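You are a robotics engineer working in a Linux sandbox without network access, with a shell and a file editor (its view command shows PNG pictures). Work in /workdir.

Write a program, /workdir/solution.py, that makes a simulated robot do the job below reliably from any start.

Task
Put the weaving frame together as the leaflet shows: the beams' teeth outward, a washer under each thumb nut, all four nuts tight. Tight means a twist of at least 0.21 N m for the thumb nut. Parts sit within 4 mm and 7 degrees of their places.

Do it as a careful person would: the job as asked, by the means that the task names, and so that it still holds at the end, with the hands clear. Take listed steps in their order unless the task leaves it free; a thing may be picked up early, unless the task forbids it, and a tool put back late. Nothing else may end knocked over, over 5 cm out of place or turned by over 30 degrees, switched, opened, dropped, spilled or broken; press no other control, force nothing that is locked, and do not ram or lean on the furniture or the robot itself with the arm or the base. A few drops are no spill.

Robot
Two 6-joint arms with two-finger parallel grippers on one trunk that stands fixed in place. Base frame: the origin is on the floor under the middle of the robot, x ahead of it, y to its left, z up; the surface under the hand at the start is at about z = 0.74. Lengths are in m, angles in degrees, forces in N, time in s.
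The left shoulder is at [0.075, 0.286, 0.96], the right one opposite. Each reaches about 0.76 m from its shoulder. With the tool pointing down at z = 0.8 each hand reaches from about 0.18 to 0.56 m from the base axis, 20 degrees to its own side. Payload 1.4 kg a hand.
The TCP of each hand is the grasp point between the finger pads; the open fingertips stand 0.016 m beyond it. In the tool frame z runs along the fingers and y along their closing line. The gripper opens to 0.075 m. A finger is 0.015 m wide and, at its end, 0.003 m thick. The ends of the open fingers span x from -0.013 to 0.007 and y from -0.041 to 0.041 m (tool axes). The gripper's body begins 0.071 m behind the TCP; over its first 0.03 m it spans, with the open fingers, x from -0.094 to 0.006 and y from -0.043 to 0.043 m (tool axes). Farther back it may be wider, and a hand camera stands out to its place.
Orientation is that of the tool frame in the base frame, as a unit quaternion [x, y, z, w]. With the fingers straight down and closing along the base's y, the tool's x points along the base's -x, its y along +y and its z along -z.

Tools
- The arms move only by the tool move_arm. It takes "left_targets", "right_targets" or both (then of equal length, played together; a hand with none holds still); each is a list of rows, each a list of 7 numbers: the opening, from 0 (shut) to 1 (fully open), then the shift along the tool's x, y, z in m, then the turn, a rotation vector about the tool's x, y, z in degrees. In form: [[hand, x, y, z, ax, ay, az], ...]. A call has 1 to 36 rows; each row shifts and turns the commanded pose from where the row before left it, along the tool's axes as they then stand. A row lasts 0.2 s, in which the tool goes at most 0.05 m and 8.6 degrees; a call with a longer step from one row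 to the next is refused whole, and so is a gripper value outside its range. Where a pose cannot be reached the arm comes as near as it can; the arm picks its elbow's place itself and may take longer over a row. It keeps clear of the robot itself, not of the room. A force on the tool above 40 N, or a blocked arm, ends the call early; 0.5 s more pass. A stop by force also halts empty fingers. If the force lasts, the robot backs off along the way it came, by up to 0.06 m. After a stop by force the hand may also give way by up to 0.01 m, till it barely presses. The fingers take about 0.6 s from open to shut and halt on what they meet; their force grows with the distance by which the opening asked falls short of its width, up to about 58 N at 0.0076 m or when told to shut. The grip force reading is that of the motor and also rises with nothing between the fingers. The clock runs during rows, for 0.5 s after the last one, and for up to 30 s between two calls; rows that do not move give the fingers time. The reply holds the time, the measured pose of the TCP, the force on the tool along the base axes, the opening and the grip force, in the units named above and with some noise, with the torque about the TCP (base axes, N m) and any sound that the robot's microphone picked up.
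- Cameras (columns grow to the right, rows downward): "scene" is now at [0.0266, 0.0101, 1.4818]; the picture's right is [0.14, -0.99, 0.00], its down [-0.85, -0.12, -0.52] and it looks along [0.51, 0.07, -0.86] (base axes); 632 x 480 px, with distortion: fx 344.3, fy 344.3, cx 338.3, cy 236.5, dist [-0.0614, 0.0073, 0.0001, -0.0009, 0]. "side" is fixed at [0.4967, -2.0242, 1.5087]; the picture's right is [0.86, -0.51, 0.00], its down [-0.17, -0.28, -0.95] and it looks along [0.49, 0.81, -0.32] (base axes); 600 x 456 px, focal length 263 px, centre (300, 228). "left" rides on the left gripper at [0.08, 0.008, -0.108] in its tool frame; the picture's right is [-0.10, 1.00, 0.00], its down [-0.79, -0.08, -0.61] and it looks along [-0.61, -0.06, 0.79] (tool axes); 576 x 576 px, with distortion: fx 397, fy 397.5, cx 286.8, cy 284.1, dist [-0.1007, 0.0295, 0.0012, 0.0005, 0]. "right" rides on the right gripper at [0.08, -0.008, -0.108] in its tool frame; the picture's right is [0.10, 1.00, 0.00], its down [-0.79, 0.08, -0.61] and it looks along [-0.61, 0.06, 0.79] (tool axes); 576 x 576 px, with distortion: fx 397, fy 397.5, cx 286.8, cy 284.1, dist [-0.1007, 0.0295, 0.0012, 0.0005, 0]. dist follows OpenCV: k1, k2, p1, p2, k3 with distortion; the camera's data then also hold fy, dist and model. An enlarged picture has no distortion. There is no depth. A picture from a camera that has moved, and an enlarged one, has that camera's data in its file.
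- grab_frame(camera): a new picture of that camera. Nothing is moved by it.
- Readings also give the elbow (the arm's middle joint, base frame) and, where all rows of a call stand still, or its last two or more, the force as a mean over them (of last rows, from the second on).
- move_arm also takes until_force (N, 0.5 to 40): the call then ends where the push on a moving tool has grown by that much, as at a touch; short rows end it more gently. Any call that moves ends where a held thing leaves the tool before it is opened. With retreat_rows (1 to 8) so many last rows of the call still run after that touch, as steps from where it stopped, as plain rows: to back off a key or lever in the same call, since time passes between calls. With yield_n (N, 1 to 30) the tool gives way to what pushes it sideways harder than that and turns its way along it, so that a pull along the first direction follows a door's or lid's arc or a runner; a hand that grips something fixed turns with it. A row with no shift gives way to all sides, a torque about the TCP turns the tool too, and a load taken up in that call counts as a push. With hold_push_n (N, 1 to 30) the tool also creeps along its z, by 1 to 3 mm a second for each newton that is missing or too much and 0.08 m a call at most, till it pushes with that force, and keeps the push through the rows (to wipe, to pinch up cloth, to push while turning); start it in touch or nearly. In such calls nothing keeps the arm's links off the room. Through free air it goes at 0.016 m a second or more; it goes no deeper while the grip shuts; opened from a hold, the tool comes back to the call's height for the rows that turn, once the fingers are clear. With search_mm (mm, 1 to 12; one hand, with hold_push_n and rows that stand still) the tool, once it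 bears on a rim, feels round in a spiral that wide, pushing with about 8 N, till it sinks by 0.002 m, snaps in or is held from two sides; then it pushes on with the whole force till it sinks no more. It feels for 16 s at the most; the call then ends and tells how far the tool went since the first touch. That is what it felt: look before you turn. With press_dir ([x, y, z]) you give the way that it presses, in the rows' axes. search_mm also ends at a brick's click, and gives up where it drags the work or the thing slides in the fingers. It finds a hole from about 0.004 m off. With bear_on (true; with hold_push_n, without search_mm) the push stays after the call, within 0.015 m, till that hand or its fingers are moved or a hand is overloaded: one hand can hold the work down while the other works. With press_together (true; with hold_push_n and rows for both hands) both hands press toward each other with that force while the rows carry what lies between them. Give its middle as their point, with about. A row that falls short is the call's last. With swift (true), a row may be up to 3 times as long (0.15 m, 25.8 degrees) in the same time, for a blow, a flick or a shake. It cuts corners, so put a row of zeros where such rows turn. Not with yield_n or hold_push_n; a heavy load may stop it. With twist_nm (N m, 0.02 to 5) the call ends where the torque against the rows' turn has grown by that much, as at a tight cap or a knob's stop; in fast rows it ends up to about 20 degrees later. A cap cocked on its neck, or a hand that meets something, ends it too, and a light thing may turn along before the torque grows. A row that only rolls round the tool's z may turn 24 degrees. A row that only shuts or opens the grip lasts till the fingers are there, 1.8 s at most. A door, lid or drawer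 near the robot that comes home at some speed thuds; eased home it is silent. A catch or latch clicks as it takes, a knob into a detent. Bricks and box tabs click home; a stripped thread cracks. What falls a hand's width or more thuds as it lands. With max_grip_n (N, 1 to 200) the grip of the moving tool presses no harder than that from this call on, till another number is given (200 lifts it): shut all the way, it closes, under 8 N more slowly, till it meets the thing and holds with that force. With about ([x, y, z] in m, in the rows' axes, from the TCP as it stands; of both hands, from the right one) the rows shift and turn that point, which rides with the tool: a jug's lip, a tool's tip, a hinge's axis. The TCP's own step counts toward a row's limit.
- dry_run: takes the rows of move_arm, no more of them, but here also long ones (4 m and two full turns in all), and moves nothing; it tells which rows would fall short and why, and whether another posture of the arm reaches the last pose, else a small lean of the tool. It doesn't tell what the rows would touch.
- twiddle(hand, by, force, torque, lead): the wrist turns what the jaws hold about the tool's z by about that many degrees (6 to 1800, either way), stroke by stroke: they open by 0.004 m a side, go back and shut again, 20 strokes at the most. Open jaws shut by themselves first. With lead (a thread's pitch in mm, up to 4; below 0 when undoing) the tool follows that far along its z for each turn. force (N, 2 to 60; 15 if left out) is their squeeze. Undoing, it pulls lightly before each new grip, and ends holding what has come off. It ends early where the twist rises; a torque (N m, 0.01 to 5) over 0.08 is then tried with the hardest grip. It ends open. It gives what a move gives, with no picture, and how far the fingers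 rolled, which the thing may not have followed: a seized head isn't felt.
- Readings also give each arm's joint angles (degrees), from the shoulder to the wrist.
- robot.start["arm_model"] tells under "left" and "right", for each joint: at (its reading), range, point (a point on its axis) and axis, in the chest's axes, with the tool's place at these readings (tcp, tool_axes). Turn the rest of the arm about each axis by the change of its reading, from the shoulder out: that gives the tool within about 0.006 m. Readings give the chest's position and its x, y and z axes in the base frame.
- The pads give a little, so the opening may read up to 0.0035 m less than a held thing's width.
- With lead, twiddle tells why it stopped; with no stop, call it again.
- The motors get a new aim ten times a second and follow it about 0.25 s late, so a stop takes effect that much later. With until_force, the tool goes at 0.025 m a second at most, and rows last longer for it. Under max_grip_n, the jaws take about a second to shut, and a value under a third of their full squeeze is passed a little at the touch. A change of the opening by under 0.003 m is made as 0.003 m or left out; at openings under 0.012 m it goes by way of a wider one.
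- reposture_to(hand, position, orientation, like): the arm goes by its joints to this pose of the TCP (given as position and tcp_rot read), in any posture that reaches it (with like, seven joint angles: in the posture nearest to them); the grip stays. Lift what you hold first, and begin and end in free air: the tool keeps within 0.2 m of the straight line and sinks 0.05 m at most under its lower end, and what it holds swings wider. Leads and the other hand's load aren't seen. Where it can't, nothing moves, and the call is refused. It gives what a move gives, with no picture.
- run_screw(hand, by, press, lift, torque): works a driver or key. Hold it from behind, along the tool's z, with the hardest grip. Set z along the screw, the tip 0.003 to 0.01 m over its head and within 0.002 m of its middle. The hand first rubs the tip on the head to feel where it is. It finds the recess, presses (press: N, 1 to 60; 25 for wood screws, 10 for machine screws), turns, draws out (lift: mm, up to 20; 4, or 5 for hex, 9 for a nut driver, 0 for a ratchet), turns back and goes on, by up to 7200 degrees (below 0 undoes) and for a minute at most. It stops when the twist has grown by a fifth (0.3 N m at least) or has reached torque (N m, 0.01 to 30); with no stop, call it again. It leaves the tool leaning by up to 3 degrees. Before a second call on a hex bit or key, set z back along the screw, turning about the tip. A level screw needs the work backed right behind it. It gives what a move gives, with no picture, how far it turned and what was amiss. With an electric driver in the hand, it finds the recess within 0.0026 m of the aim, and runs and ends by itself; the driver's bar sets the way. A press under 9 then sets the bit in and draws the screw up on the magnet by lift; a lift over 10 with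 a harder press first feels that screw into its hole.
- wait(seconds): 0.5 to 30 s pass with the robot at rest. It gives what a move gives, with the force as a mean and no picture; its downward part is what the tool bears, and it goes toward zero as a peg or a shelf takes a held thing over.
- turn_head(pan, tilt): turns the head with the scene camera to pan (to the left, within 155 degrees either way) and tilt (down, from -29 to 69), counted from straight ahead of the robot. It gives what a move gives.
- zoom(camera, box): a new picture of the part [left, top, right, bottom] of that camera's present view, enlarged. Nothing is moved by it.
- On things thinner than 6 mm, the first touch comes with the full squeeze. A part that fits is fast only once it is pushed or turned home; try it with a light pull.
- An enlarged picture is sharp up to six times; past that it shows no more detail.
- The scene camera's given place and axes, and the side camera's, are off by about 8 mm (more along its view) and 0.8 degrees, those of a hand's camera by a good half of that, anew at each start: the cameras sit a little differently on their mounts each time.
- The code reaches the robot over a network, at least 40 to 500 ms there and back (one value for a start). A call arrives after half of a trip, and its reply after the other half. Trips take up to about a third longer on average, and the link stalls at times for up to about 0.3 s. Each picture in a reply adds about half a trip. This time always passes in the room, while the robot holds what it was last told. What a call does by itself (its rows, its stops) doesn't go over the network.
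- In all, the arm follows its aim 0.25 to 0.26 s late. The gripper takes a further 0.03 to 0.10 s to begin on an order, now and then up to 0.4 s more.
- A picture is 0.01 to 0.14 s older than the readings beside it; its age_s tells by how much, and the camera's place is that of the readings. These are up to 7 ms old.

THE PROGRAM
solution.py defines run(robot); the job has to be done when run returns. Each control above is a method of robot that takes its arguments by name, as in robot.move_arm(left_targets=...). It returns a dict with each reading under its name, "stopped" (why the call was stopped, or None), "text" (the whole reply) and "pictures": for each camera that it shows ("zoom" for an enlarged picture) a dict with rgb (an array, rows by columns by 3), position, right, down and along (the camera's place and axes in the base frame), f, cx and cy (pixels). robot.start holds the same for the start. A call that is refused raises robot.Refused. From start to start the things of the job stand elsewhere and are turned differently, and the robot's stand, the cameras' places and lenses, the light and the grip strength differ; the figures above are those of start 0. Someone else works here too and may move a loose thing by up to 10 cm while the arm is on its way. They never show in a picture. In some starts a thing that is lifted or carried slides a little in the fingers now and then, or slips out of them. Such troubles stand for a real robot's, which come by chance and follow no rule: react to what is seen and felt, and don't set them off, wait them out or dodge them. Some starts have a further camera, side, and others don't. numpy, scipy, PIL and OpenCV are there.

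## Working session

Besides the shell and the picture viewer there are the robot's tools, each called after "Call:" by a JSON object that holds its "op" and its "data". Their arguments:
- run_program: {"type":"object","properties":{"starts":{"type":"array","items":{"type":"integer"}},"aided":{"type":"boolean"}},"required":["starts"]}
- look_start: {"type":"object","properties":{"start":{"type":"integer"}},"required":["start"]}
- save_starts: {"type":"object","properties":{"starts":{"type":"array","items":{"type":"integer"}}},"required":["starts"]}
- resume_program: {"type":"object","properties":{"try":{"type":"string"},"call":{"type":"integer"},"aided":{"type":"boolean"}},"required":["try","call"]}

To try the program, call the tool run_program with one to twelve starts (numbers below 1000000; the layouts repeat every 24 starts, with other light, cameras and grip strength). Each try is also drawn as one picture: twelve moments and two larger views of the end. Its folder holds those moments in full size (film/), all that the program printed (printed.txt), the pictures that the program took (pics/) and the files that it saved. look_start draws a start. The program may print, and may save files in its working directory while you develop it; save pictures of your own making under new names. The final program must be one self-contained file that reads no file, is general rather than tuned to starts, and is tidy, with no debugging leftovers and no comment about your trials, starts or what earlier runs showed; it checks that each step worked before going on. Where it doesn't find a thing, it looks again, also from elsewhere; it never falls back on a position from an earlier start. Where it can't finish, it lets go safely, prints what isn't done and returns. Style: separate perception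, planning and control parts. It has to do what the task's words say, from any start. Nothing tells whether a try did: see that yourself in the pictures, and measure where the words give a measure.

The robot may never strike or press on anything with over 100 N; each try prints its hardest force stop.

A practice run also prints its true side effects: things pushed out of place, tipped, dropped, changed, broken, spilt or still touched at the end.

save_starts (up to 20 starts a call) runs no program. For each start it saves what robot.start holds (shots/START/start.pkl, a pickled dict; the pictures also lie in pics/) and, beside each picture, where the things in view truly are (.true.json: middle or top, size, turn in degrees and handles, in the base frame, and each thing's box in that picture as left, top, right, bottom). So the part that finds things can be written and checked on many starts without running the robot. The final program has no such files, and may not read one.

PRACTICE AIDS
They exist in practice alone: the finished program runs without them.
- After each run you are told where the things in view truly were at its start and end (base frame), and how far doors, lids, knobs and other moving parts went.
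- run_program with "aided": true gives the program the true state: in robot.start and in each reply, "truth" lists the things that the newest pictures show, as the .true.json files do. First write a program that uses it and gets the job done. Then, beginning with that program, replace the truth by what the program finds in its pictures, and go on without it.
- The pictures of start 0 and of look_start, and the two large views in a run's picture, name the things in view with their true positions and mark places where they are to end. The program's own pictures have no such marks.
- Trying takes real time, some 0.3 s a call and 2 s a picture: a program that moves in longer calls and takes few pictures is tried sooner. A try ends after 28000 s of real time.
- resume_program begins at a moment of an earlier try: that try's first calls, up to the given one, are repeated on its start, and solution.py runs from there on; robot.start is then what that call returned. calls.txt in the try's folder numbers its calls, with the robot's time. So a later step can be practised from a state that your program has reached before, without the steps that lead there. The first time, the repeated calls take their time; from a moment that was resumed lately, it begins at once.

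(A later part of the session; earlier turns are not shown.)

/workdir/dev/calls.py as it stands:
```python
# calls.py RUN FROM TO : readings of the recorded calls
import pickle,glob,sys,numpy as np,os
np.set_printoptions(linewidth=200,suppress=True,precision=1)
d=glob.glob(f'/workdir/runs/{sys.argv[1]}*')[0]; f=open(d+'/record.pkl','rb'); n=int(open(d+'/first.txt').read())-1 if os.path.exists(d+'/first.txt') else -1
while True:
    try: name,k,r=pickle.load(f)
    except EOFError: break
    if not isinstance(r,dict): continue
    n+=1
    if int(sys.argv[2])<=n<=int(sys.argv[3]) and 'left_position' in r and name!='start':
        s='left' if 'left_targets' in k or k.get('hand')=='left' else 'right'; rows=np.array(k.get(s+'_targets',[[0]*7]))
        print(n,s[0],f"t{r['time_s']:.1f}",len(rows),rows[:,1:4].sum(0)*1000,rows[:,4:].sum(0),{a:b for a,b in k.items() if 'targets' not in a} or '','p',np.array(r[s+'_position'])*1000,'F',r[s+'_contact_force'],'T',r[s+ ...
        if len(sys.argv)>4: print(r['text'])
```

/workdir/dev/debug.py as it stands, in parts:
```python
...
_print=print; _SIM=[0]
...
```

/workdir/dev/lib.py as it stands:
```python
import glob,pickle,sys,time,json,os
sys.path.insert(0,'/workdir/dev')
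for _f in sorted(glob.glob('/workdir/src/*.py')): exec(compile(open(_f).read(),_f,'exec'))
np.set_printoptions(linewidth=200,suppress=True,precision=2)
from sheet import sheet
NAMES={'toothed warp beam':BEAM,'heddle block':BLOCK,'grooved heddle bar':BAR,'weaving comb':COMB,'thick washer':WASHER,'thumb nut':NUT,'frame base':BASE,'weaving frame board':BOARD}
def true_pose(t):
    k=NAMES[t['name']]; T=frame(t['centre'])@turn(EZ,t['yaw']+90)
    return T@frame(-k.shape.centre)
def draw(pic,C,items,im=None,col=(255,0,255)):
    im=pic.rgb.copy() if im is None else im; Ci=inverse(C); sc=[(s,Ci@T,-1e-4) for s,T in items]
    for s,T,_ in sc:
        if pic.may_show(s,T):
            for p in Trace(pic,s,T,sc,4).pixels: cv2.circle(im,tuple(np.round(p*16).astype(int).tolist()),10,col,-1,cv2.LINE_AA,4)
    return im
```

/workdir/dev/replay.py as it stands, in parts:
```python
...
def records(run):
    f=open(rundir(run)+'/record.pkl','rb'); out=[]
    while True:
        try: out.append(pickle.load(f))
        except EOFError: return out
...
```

View /workdir/runs/032_start56/film.png

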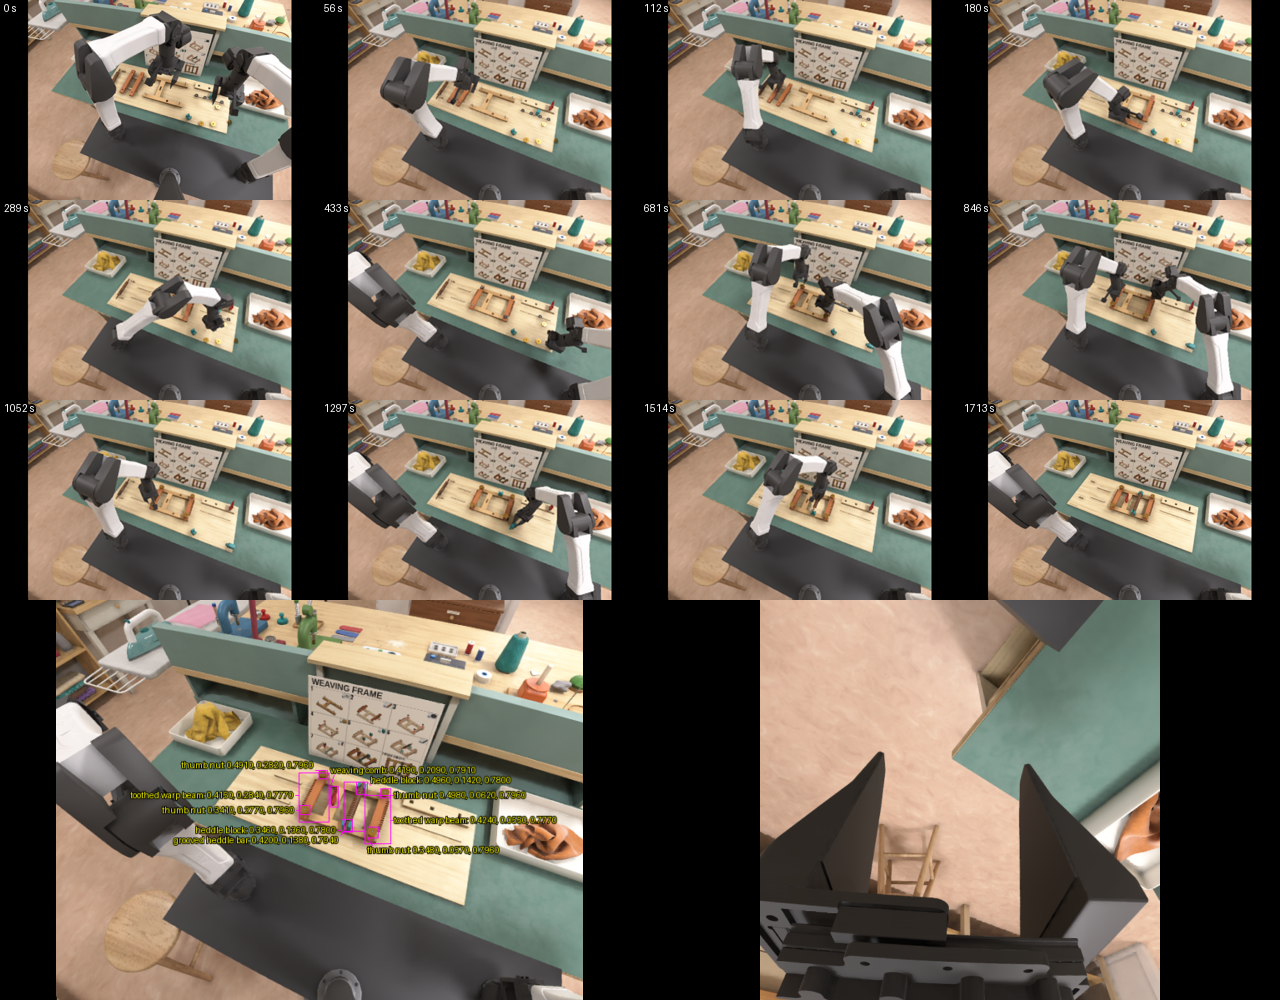

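```bash
cd /workdir; for r in runs/032*; do echo == $r; grep -n -B5 -A1 SETBACK $r/log.txt | cut -c1-210; grep -c SOUND $r/log.txt; done; ls runs/032_start56 | grep -v -E 'look|snap'
```

```text
== runs/032_start26
54-[128] r49 0.59/796 b0.7/279 t 0.6/0.0 m 1.03 d 0.0/0.2 P [ 0.4  0.8 23.1] 0.1
55-[130] r50 0.62/781 b0.7/274 t 0.2/0.1 m 1.04 d 0.0/0.1 P [ 0.   0.7 21.6] 0.2
56-[132] r51 0.61/742 b0.7/261 t 0.5/0.0 m 0.99 d 0.1/0.1 P [-0.1  0.2 12.3] 0.3
57-[134] r52 0.61/714 b0.7/257 t 0.3/0.1 m 0.83 d 0.0/0.3 P [-0.4 -0.6  3.5] 0.5
58-[137] r53 0.57/750 b0.4/207 t 0.0/0.0 m None d 0.0/0.0
59:[137] SETBACK Looking again: the base is not where it was. go_over<look<withdraw<seat<carry<fill<work sim 230 real 341
60-[150] SURVEY 8s base [428.4  14.3] comb [ 531 -344  789]; block [ 440 -389  772]; block [ 521 -395  772]; bar [388 410 760]; nut [ 295 -296  756]; nut [ 416 -147  756]; nut [ 385 -195  756]; nut [ 315 -374  
0
== runs/032_start29
0
== runs/032_start33
109-[250] r99 0.56/815 b0.9/501 t 0.6/0.1 m 1.16 d 0.0/0.0 P [ 1.8  0.9 25.2] 0.4
110-[252] r100 0.57/821 b0.9/492 t 0.6/0.0 m 0.85 d 0.0/0.0 P [-0.  -1.3 20.9] 0.1
111-[254] r101 0.57/772 b0.9/472 t 0.9/0.1 m 0.95 d 0.1/0.0 P [-0.7 -0.4  9. ] 0.4
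112-[256] r102 0.57/752 b0.9/465 t 0.8/0.1 m 0.69 d 0.0/0.0 P [0.1 0.6 3.8] 0.2
113-[259] r103 0.24/843 b0.4/463 t 0.0/0.0 m None d 0.0/0.0
114:[259] SETBACK Looking again: the right hand's picture does not match the scene. go_over<look<withdraw<seat<carry<fill<work sim 439 real 623
115-[269] SURVEY 7s base [514.6  65.9] comb [ 616 -293  789]; block [ 451 -313  772]; block [ 413 -258  772]; bar [451 475 760]; nut [ 509 -347  756]; nut [ 379 -341  756]; nut [ 457 -150  756]; nut [ 397 -198 
--
201-[469] r166 0.53/982 b0.8/726 t 2.7/0.3 m 0.83 d 0.5/0.8 P [0.  0.  4.7] 0.2
202-[473] S 80 swift o38.1 T-0.09 F[-3.9 -1.9  0.8] H9.9 t903/2248
203-[474] r167 0.34/959 b0.6/704 t 1.0/0.4 m 0.57 d 1.3/1.3 P [-1.2  0.5  2.7] 1.1
204-[478] S 80 swift o38.1 T-0.06 F[ 4.2  0.6 -0.2] H10.1 t927/2368
205-[479] r168 0.28/935 b0.4/692 t 0.0/0.0 m None d 0.0/0.0 P [0. 0. 1.] 0.0
206:[479] SETBACK Looking again: the base is not where it was. go_over<look<measure<run_down<run<work sim 927 real 2370
207-[492] SURVEY 7s base [512.3  63.8] comb [ 616 -293  789]; block [ 451 -313  772]; block [ 413 -258  772]; bar [451 475 760] seated 10
0
== runs/032_start56
60-[142] MOVE left washer from [455.7 -85.1 758.8] cost 2.0 lean 28 w 0.022 to 1 t=384
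61-[144] l55 0.59/629 b0.0/0 t 0.8/0.1 m 1.12 d 0.0/0.3
62-[146] l56 0.60/505 b0.0/0 t 0.6/0.1 m 1.06 d 0.1/0.1
63-[149] l57 0.57/451 b0.0/0 t 0.4/0.2 m 1.11 d 0.1/0.0
64-[152] l58 0.65/503 b0.0/0 t 0.5/0.1 m 0.18 d 0.0/0.0
65:[152] SETBACK Looking again: the washer is not in the fingers as it was. check_load<take<carry<fill<work sim 281 real 400
66-[169] SURVEY 12s base [431.3 170. ] comb [ 530 -189  789]; block [290 -14 772]; block~ [ 477 -122  767]; bar [405 550 760]; nut [279 -94 756]; nut [ 296 -161  756]; nut~ [ 339 -258  751]; nut [ 413 -173  756
--
249-[611] r193 0.46/877 b0.7/655 t 1.7/0.3 m 0.89 d 0.2/0.1 P [-0.6  2.6 31.2] 0.3
250-[613] r194 0.35/787 b0.5/716 t 1.2/0.1 m 1.05 d 0.1/0.1 P [-1.4  0.1 15.7] 0.1
251-[615] r195 0.34/780 b0.5/715 t 0.8/0.0 m 1.22 d 0.0/0.0 P [-0.5 -0.  13.9] 0.2
252-[617] r196 0.33/799 b0.5/711 t 1.0/0.2 m 1.3 d 0.0/0.0 P [-0.8  1.2  8.5] 0.3
253-[619] r197 0.34/688 b0.5/673 t 1.1/0.3 m 0.0 d 0.0/0.0 P [-0.1 -0.3  1.6] 0.5
254:[619] SETBACK Looking again: the block is not in the fingers as it was. check_load<seat<carry<fill<work sim 1285 real 3554
255-[636] SURVEY 12s base [431.3 169.5] comb [ 530 -189  789]; block [315   0 764]; bar [405 550 760] seated 11
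--
274-[676] r215 0.34/812 b0.5/733 t 1.4/0.2 m 1.37 d 0.0/0.0 P [ 1.1  1.5 11.5] 1.5
275-[678] r216 0.37/784 b0.5/713 t 0.2/0.1 m 1.37 d 0.0/0.0 P [-1.2 -0.5 14.7] 0.2
276-[680] r217 0.34/820 b0.5/754 t 0.5/0.1 m 1.13 d 0.0/0.0 P [ 0.2 -0.3 16.2] 0.2
277-[682] r218 0.34/794 b0.5/726 t 1.0/0.1 m 1.07 d 0.8/1.1 P [-0.5  1.3  9. ] 0.9
278-[684] r219 0.33/645 b0.4/632 t 0.5/0.4 m 0.0 d 0.0/0.0 P [0.  1.  1.7] 0.5
279:[684] SETBACK Looking again: the block is not in the fingers as it was. check_load<seat<carry<fill<work sim 1409 real 3808
280-[700] SURVEY 11s base [431.3 169.2] comb [ 530 -189  789]; block [328  -7 764]; bar [405 550 760] seated 11
--
298-[739] l235 0.44/957 b0.7/814 t 0.4/0.2 m 0.85 d 1.5/3.1 P [-0.1 -0.8 35.2] 3.4
299-[741] l236 0.45/911 b0.7/781 t 0.1/0.1 m 0.8 d 1.4/0.7 P [-0.6  0.5 17.2] 0.8
300-[743] l237 0.48/882 b0.8/755 t 1.0/0.4 m 0.7 d 1.3/6.3 P [-0.9 -0.2 11.1] 6.2
301-[745] l238 0.43/862 b0.6/757 t 1.3/0.2 m 0.65 d 0.4/5.3 P [ 1.4  0.2 11.5] 5.4
302-[747] l239 0.46/832 b0.7/756 t 1.8/0.3 m 0.45 d 0.0/0.0 P [-0.5 -0.2 11.6] 0.1
303:[747] SETBACK Looking again: the bar is not in the fingers as it was. check_load<enter<seat<carry<fill<work sim 1532 real 3969
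304-[765] SURVEY 12s base [431.3 169.2] comb [ 530 -189  789]; bar [346 -16 760] seated 12
0
calls.txt
film
film.png
log.txt
pics
printed.txt
record.pkl
solution.py
terrain.png
```

```bash
cd /workdir; cat dev/crop.py dev/raw.py dev/why.py; python3 - <<'E'
import cv2,numpy as np
L=[('032_start26',53),('032_start33',103),('032_start33',168),('032_start56',58),('032_start56',197),('032_start56',239)]
ims=[cv2.resize(cv2.imread(f'runs/{r}/look{n:03d}.jpg'),(520,520)) for r,n in L]
cv2.imwrite('pics/s.png',np.vstack([np.hstack(ims[:3]),np.hstack(ims[3:])]))
E
```

```text
# crop.py COLS HALF [CY] run:n,n run:n ... : the fingers' region of look pictures, enlarged
import sys,glob,cv2,numpy as np
a=sys.argv[1:]; cols=int(a.pop(0)); h=int(a.pop(0)); cy=int(a.pop(0)) if a[0].isdigit() else 245; ims=[]; S=min(1260//cols,480)
for it in a:
  r,ns=it.split(':'); d=glob.glob(f'/workdir/runs/{r}*')[0] if r!='rp' else '/tmp/rp'
  for n in ns.split(','):
    im=cv2.imread(f'{d}/look{int(n):03d}.jpg'); im=cv2.resize(im[max(cy-h,0):cy+h,max(288-h,0):288+h],(S,S),interpolation=cv2.INTER_CUBIC); cv2.putText(im,n,(2,14),0,.5,(0,0,255),1); ims.append(im)
while len(ims)%cols: ims.append(ims[0]*0)
cv2.imwrite('/workdir/pics/s.png',np.vstack([np.hstack(ims[i:i+cols]) for i in range(0,len(ims),cols)]))
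# raw.py COLS run:n:x0:y0:size ... : raw crops of look pictures
exec(open('/workdir/dev/replay.py').read())
a=sys.argv[1:]; cols=int(a.pop(0)); ims=[]; S=min(1260//cols,630)
for it in a:
    r,n,x,y,w=it.split(':'); x,y,w=int(x),int(y),int(w); e,arm,pic,f,p=at_look(r,int(n))
    ims.append(cv2.resize(pic.rgb[y:y+w,x:x+w],(S,S),interpolation=cv2.INTER_CUBIC))
sheet(ims,'/workdir/pics/s.png',cols)
# why.py COLS run:n:x0:y0:size ... : the focus's edge points, coloured by trust (green good, red none)
exec(open('/workdir/dev/replay.py').read())
def why(r,n,quiet=False):
    e,arm,pic,f,p=at_look(r,int(n)); 
    for b in e.scene.parts+[e.scene.base]: b.kind=globals()[b.kind.name.upper()]
    got=[]; run0=Fit.run
    def rr(self,s):
        x=run0(self,s)
        for i,t in enumerate(self.things):
            if t.pieces[0][0] is f.kind.shape and gap(t.prior,f.local if f.carrier is arm else f.pose)[0]<.02 and (len(self.things)==1)==(f.carrier is arm): got.append((t.presence,self,i))
        return x
    Fit.run=rr
    try: m=_go(e,arm,pic,f,p)
    except Setback as s: m=-1
    Fit.run=run0
    if not got: return m,pic,None,None,None
    _,fit,i=got[0] if f.carrier is arm else max(got,key=lambda g:g[0]); tr=[t for j,_,t in fit.traces() if j==i][0]; tr.search(3)
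    mis,w,_,seen=tr.equations(inverse(fit.viewer.pose@fit.mount)@fit.things[i].pose,.9)
    return m,pic,tr,mis*seen[:,2]/pic.focal[0]*1000,w/tr.weight
if __name__=='__main__':
  a=sys.argv[1:]; cols=int(a.pop(0)); ims=[]; S=min(1260//cols,630)
  for it in a:
    r,n,x,y,w=it.split(':'); x,y,w=int(x),int(y),int(w); m,pic,tr,mis,t=why(r,n)
    im=cv2.resize(pic.rgb[y:y+w,x:x+w],(S,S),interpolation=cv2.INTER_CUBIC)
    for p,v,o in zip(tr.pixels,t,tr.outline): cv2.circle(im,tuple(np.round(((p-(x,y)+.5)*S/w-.5)*16).astype(int).tolist()),32 if o else 18,(0,255,0) if v>.5 else (255,255,0) if v>.2 else (0,0,255),-1,cv2.LINE_AA,4)
    _print(it,'%.2f'%m,'outline misfit %.2f mm'%np.median(mis[tr.outline&(t>.1)]),len(tr),tr.outline.sum(),tr.distinct.sum()); ims.append(im)
  sheet(ims,'/workdir/pics/s.png',cols)
```

View /workdir/pics/s.png

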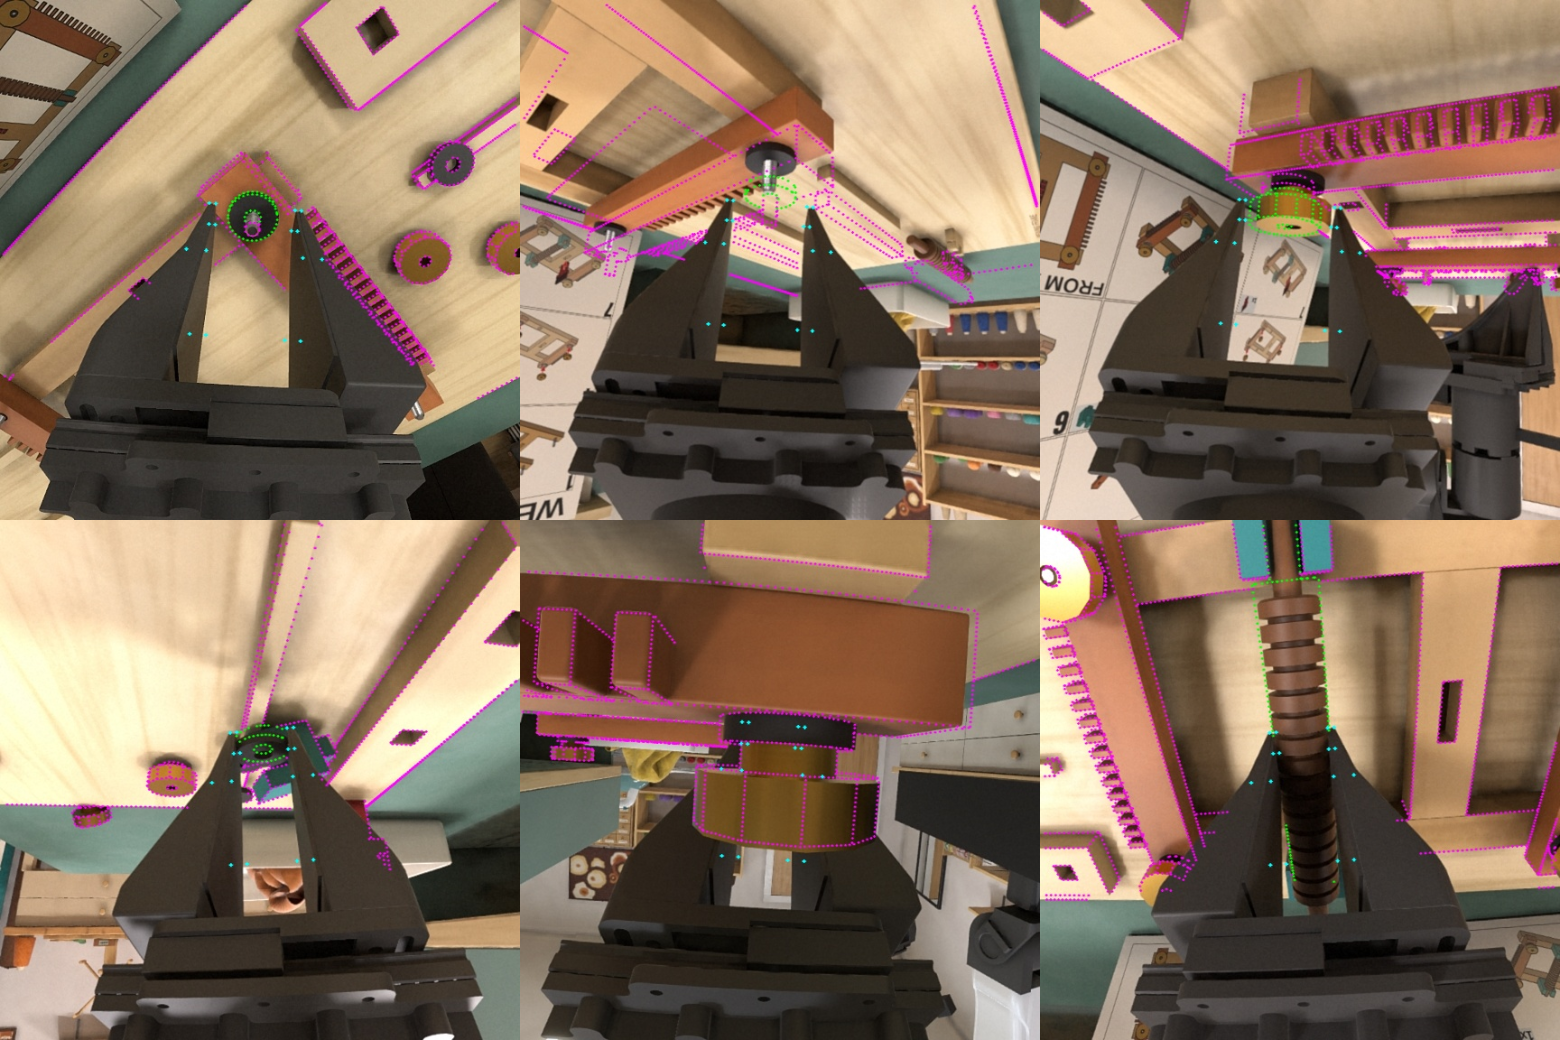

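```bash
cd /workdir; python3 dev/calls.py 032_start33 254 262 | cut -c1-220; python3 dev/why.py 3 032_start56:57:200:170:180 032_start56:58:200:170:180 032_start33:102:200:130:180 2>&1 | tail -5
```

```text
255 r t436.2 3 [ 4.3 -0.9  7.2] [ 0.1 -0.1  0.1]  p [451.5 171.2 798.1] F [-3.7, -3.7, 3.1] T [0.01, -0.04, -0.01] o 0.0195 39.8 
257 r t437.6 1 [0. 0. 0.] [0. 0. 0.]  p [452.3 172.7 798. ] F [0.3, -0.7, 1.3] T [-0.02, -0.01, 0.03] o 0.0314 0.0 
258 r t438.7 2 [ -9.   -0.7 -12.7] [-0.1  0.1  0. ]  p [450.9 169.2 806.4] F [2.7, 4.0, 0.5] T [-0.04, 0.04, 0.03] o 0.0314 0.0 
260 r t441.4 6 [-20.   -2.5 -36.5] [ 0.1  0.5 -0. ]  p [452.3 168.5 832.1] F [0.1, 0.2, 0.5] T [0.04, -0.03, 0.01] o 0.0314 0.1 
261 r t449.4 36 [ 185.6 -564.  -154.7] [21.7 21.3 50.1]  p [ 470.3 -395.1  933.3] F [1.5, 0.2, -1.1] T [-0.01, -0.03, 0.0] o 0.0314 0.1 
262 r t453.8 19 [ 276.3 -250.4  -70.8] [-0.2 17.1 49.4]  p [ 129.4 -484.2  993.5] F [0.9, -0.3, 0.9] T [-0.03, -0.03, 0.02] o 0.0314 0.0 
032_start56:57:200:170:180 1.11 outline misfit 0.01 mm 58 34 58
032_start56:58:200:170:180 0.18 outline misfit 0.14 mm 74 35 74
032_start33:102:200:130:180 0.69 outline misfit -0.04 mm 56 28 56
```

View /workdir/pics/s.png

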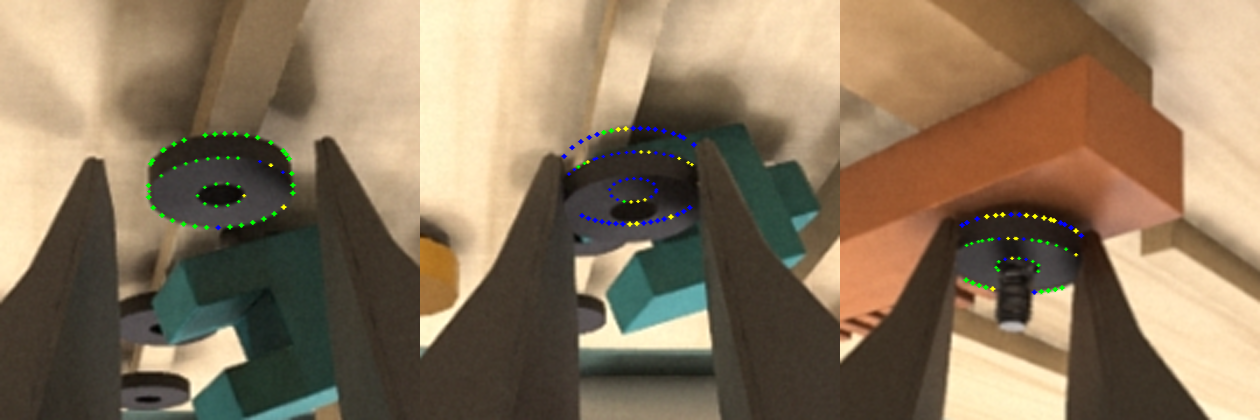

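```bash
cd /workdir; cat > /tmp/a.py <<'E'
exec(open('/workdir/dev/replay.py').read())
for run in ('032_start33','032_start26','032_start29','032_start56'):
    rec=records(run); last=None; ds=[]; c=0
    for n,k,r in rec[1:]:
        if not isinstance(r,dict): continue
        c+=1
        if n=='move_arm': last=r
        if n=='grab_frame' and k['camera']!='scene':
            s=k['camera']
            if s+'_position' not in r: _print('no readings',r.keys()); break
            d=np.array(r[s+'_position'])-last[s+'_position']; ds.append(np.linalg.norm(d)*1000)
            if ds[-1]>.6: _print(run,c,s,d*1000,r['pictures'][s].get('age_s'),r['time_s']-last['time_s'])
    _print(run,len(ds),np.percentile(ds,[50,90,99]))
E
python3 /tmp/a.py
```

```text
no readings dict_keys(['stopped', 'text', 'taken', 'pictures'])Traceback (most recent call last):
  File "/tmp/a.py", line 13, in <module>
    _print(run,len(ds),np.percentile(ds,[50,90,99]))
                       ~~~~~~~~~~~~~^^^^^^^^^^^^^^^
    return _quantile_unchecked(
        a, q, axis, out, overwrite_input, method, keepdims, weights)
    return _ureduce(a,
                    func=_quantile_ureduce_func,
    ...<5 lines>...
                    overwrite_input=overwrite_input,
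                    method=method)
    r = func(a, **kwargs)
    result = _quantile(arr,
                       quantiles=q,
    ...<2 lines>...
                       out=out,
                       weights=wgt)
    slices_having_nans = np.isnan(arr[-1, ...])
                                  ~~~^^^^^^^^^
IndexError: index -1 is out of bounds for axis 0 with size 0
```

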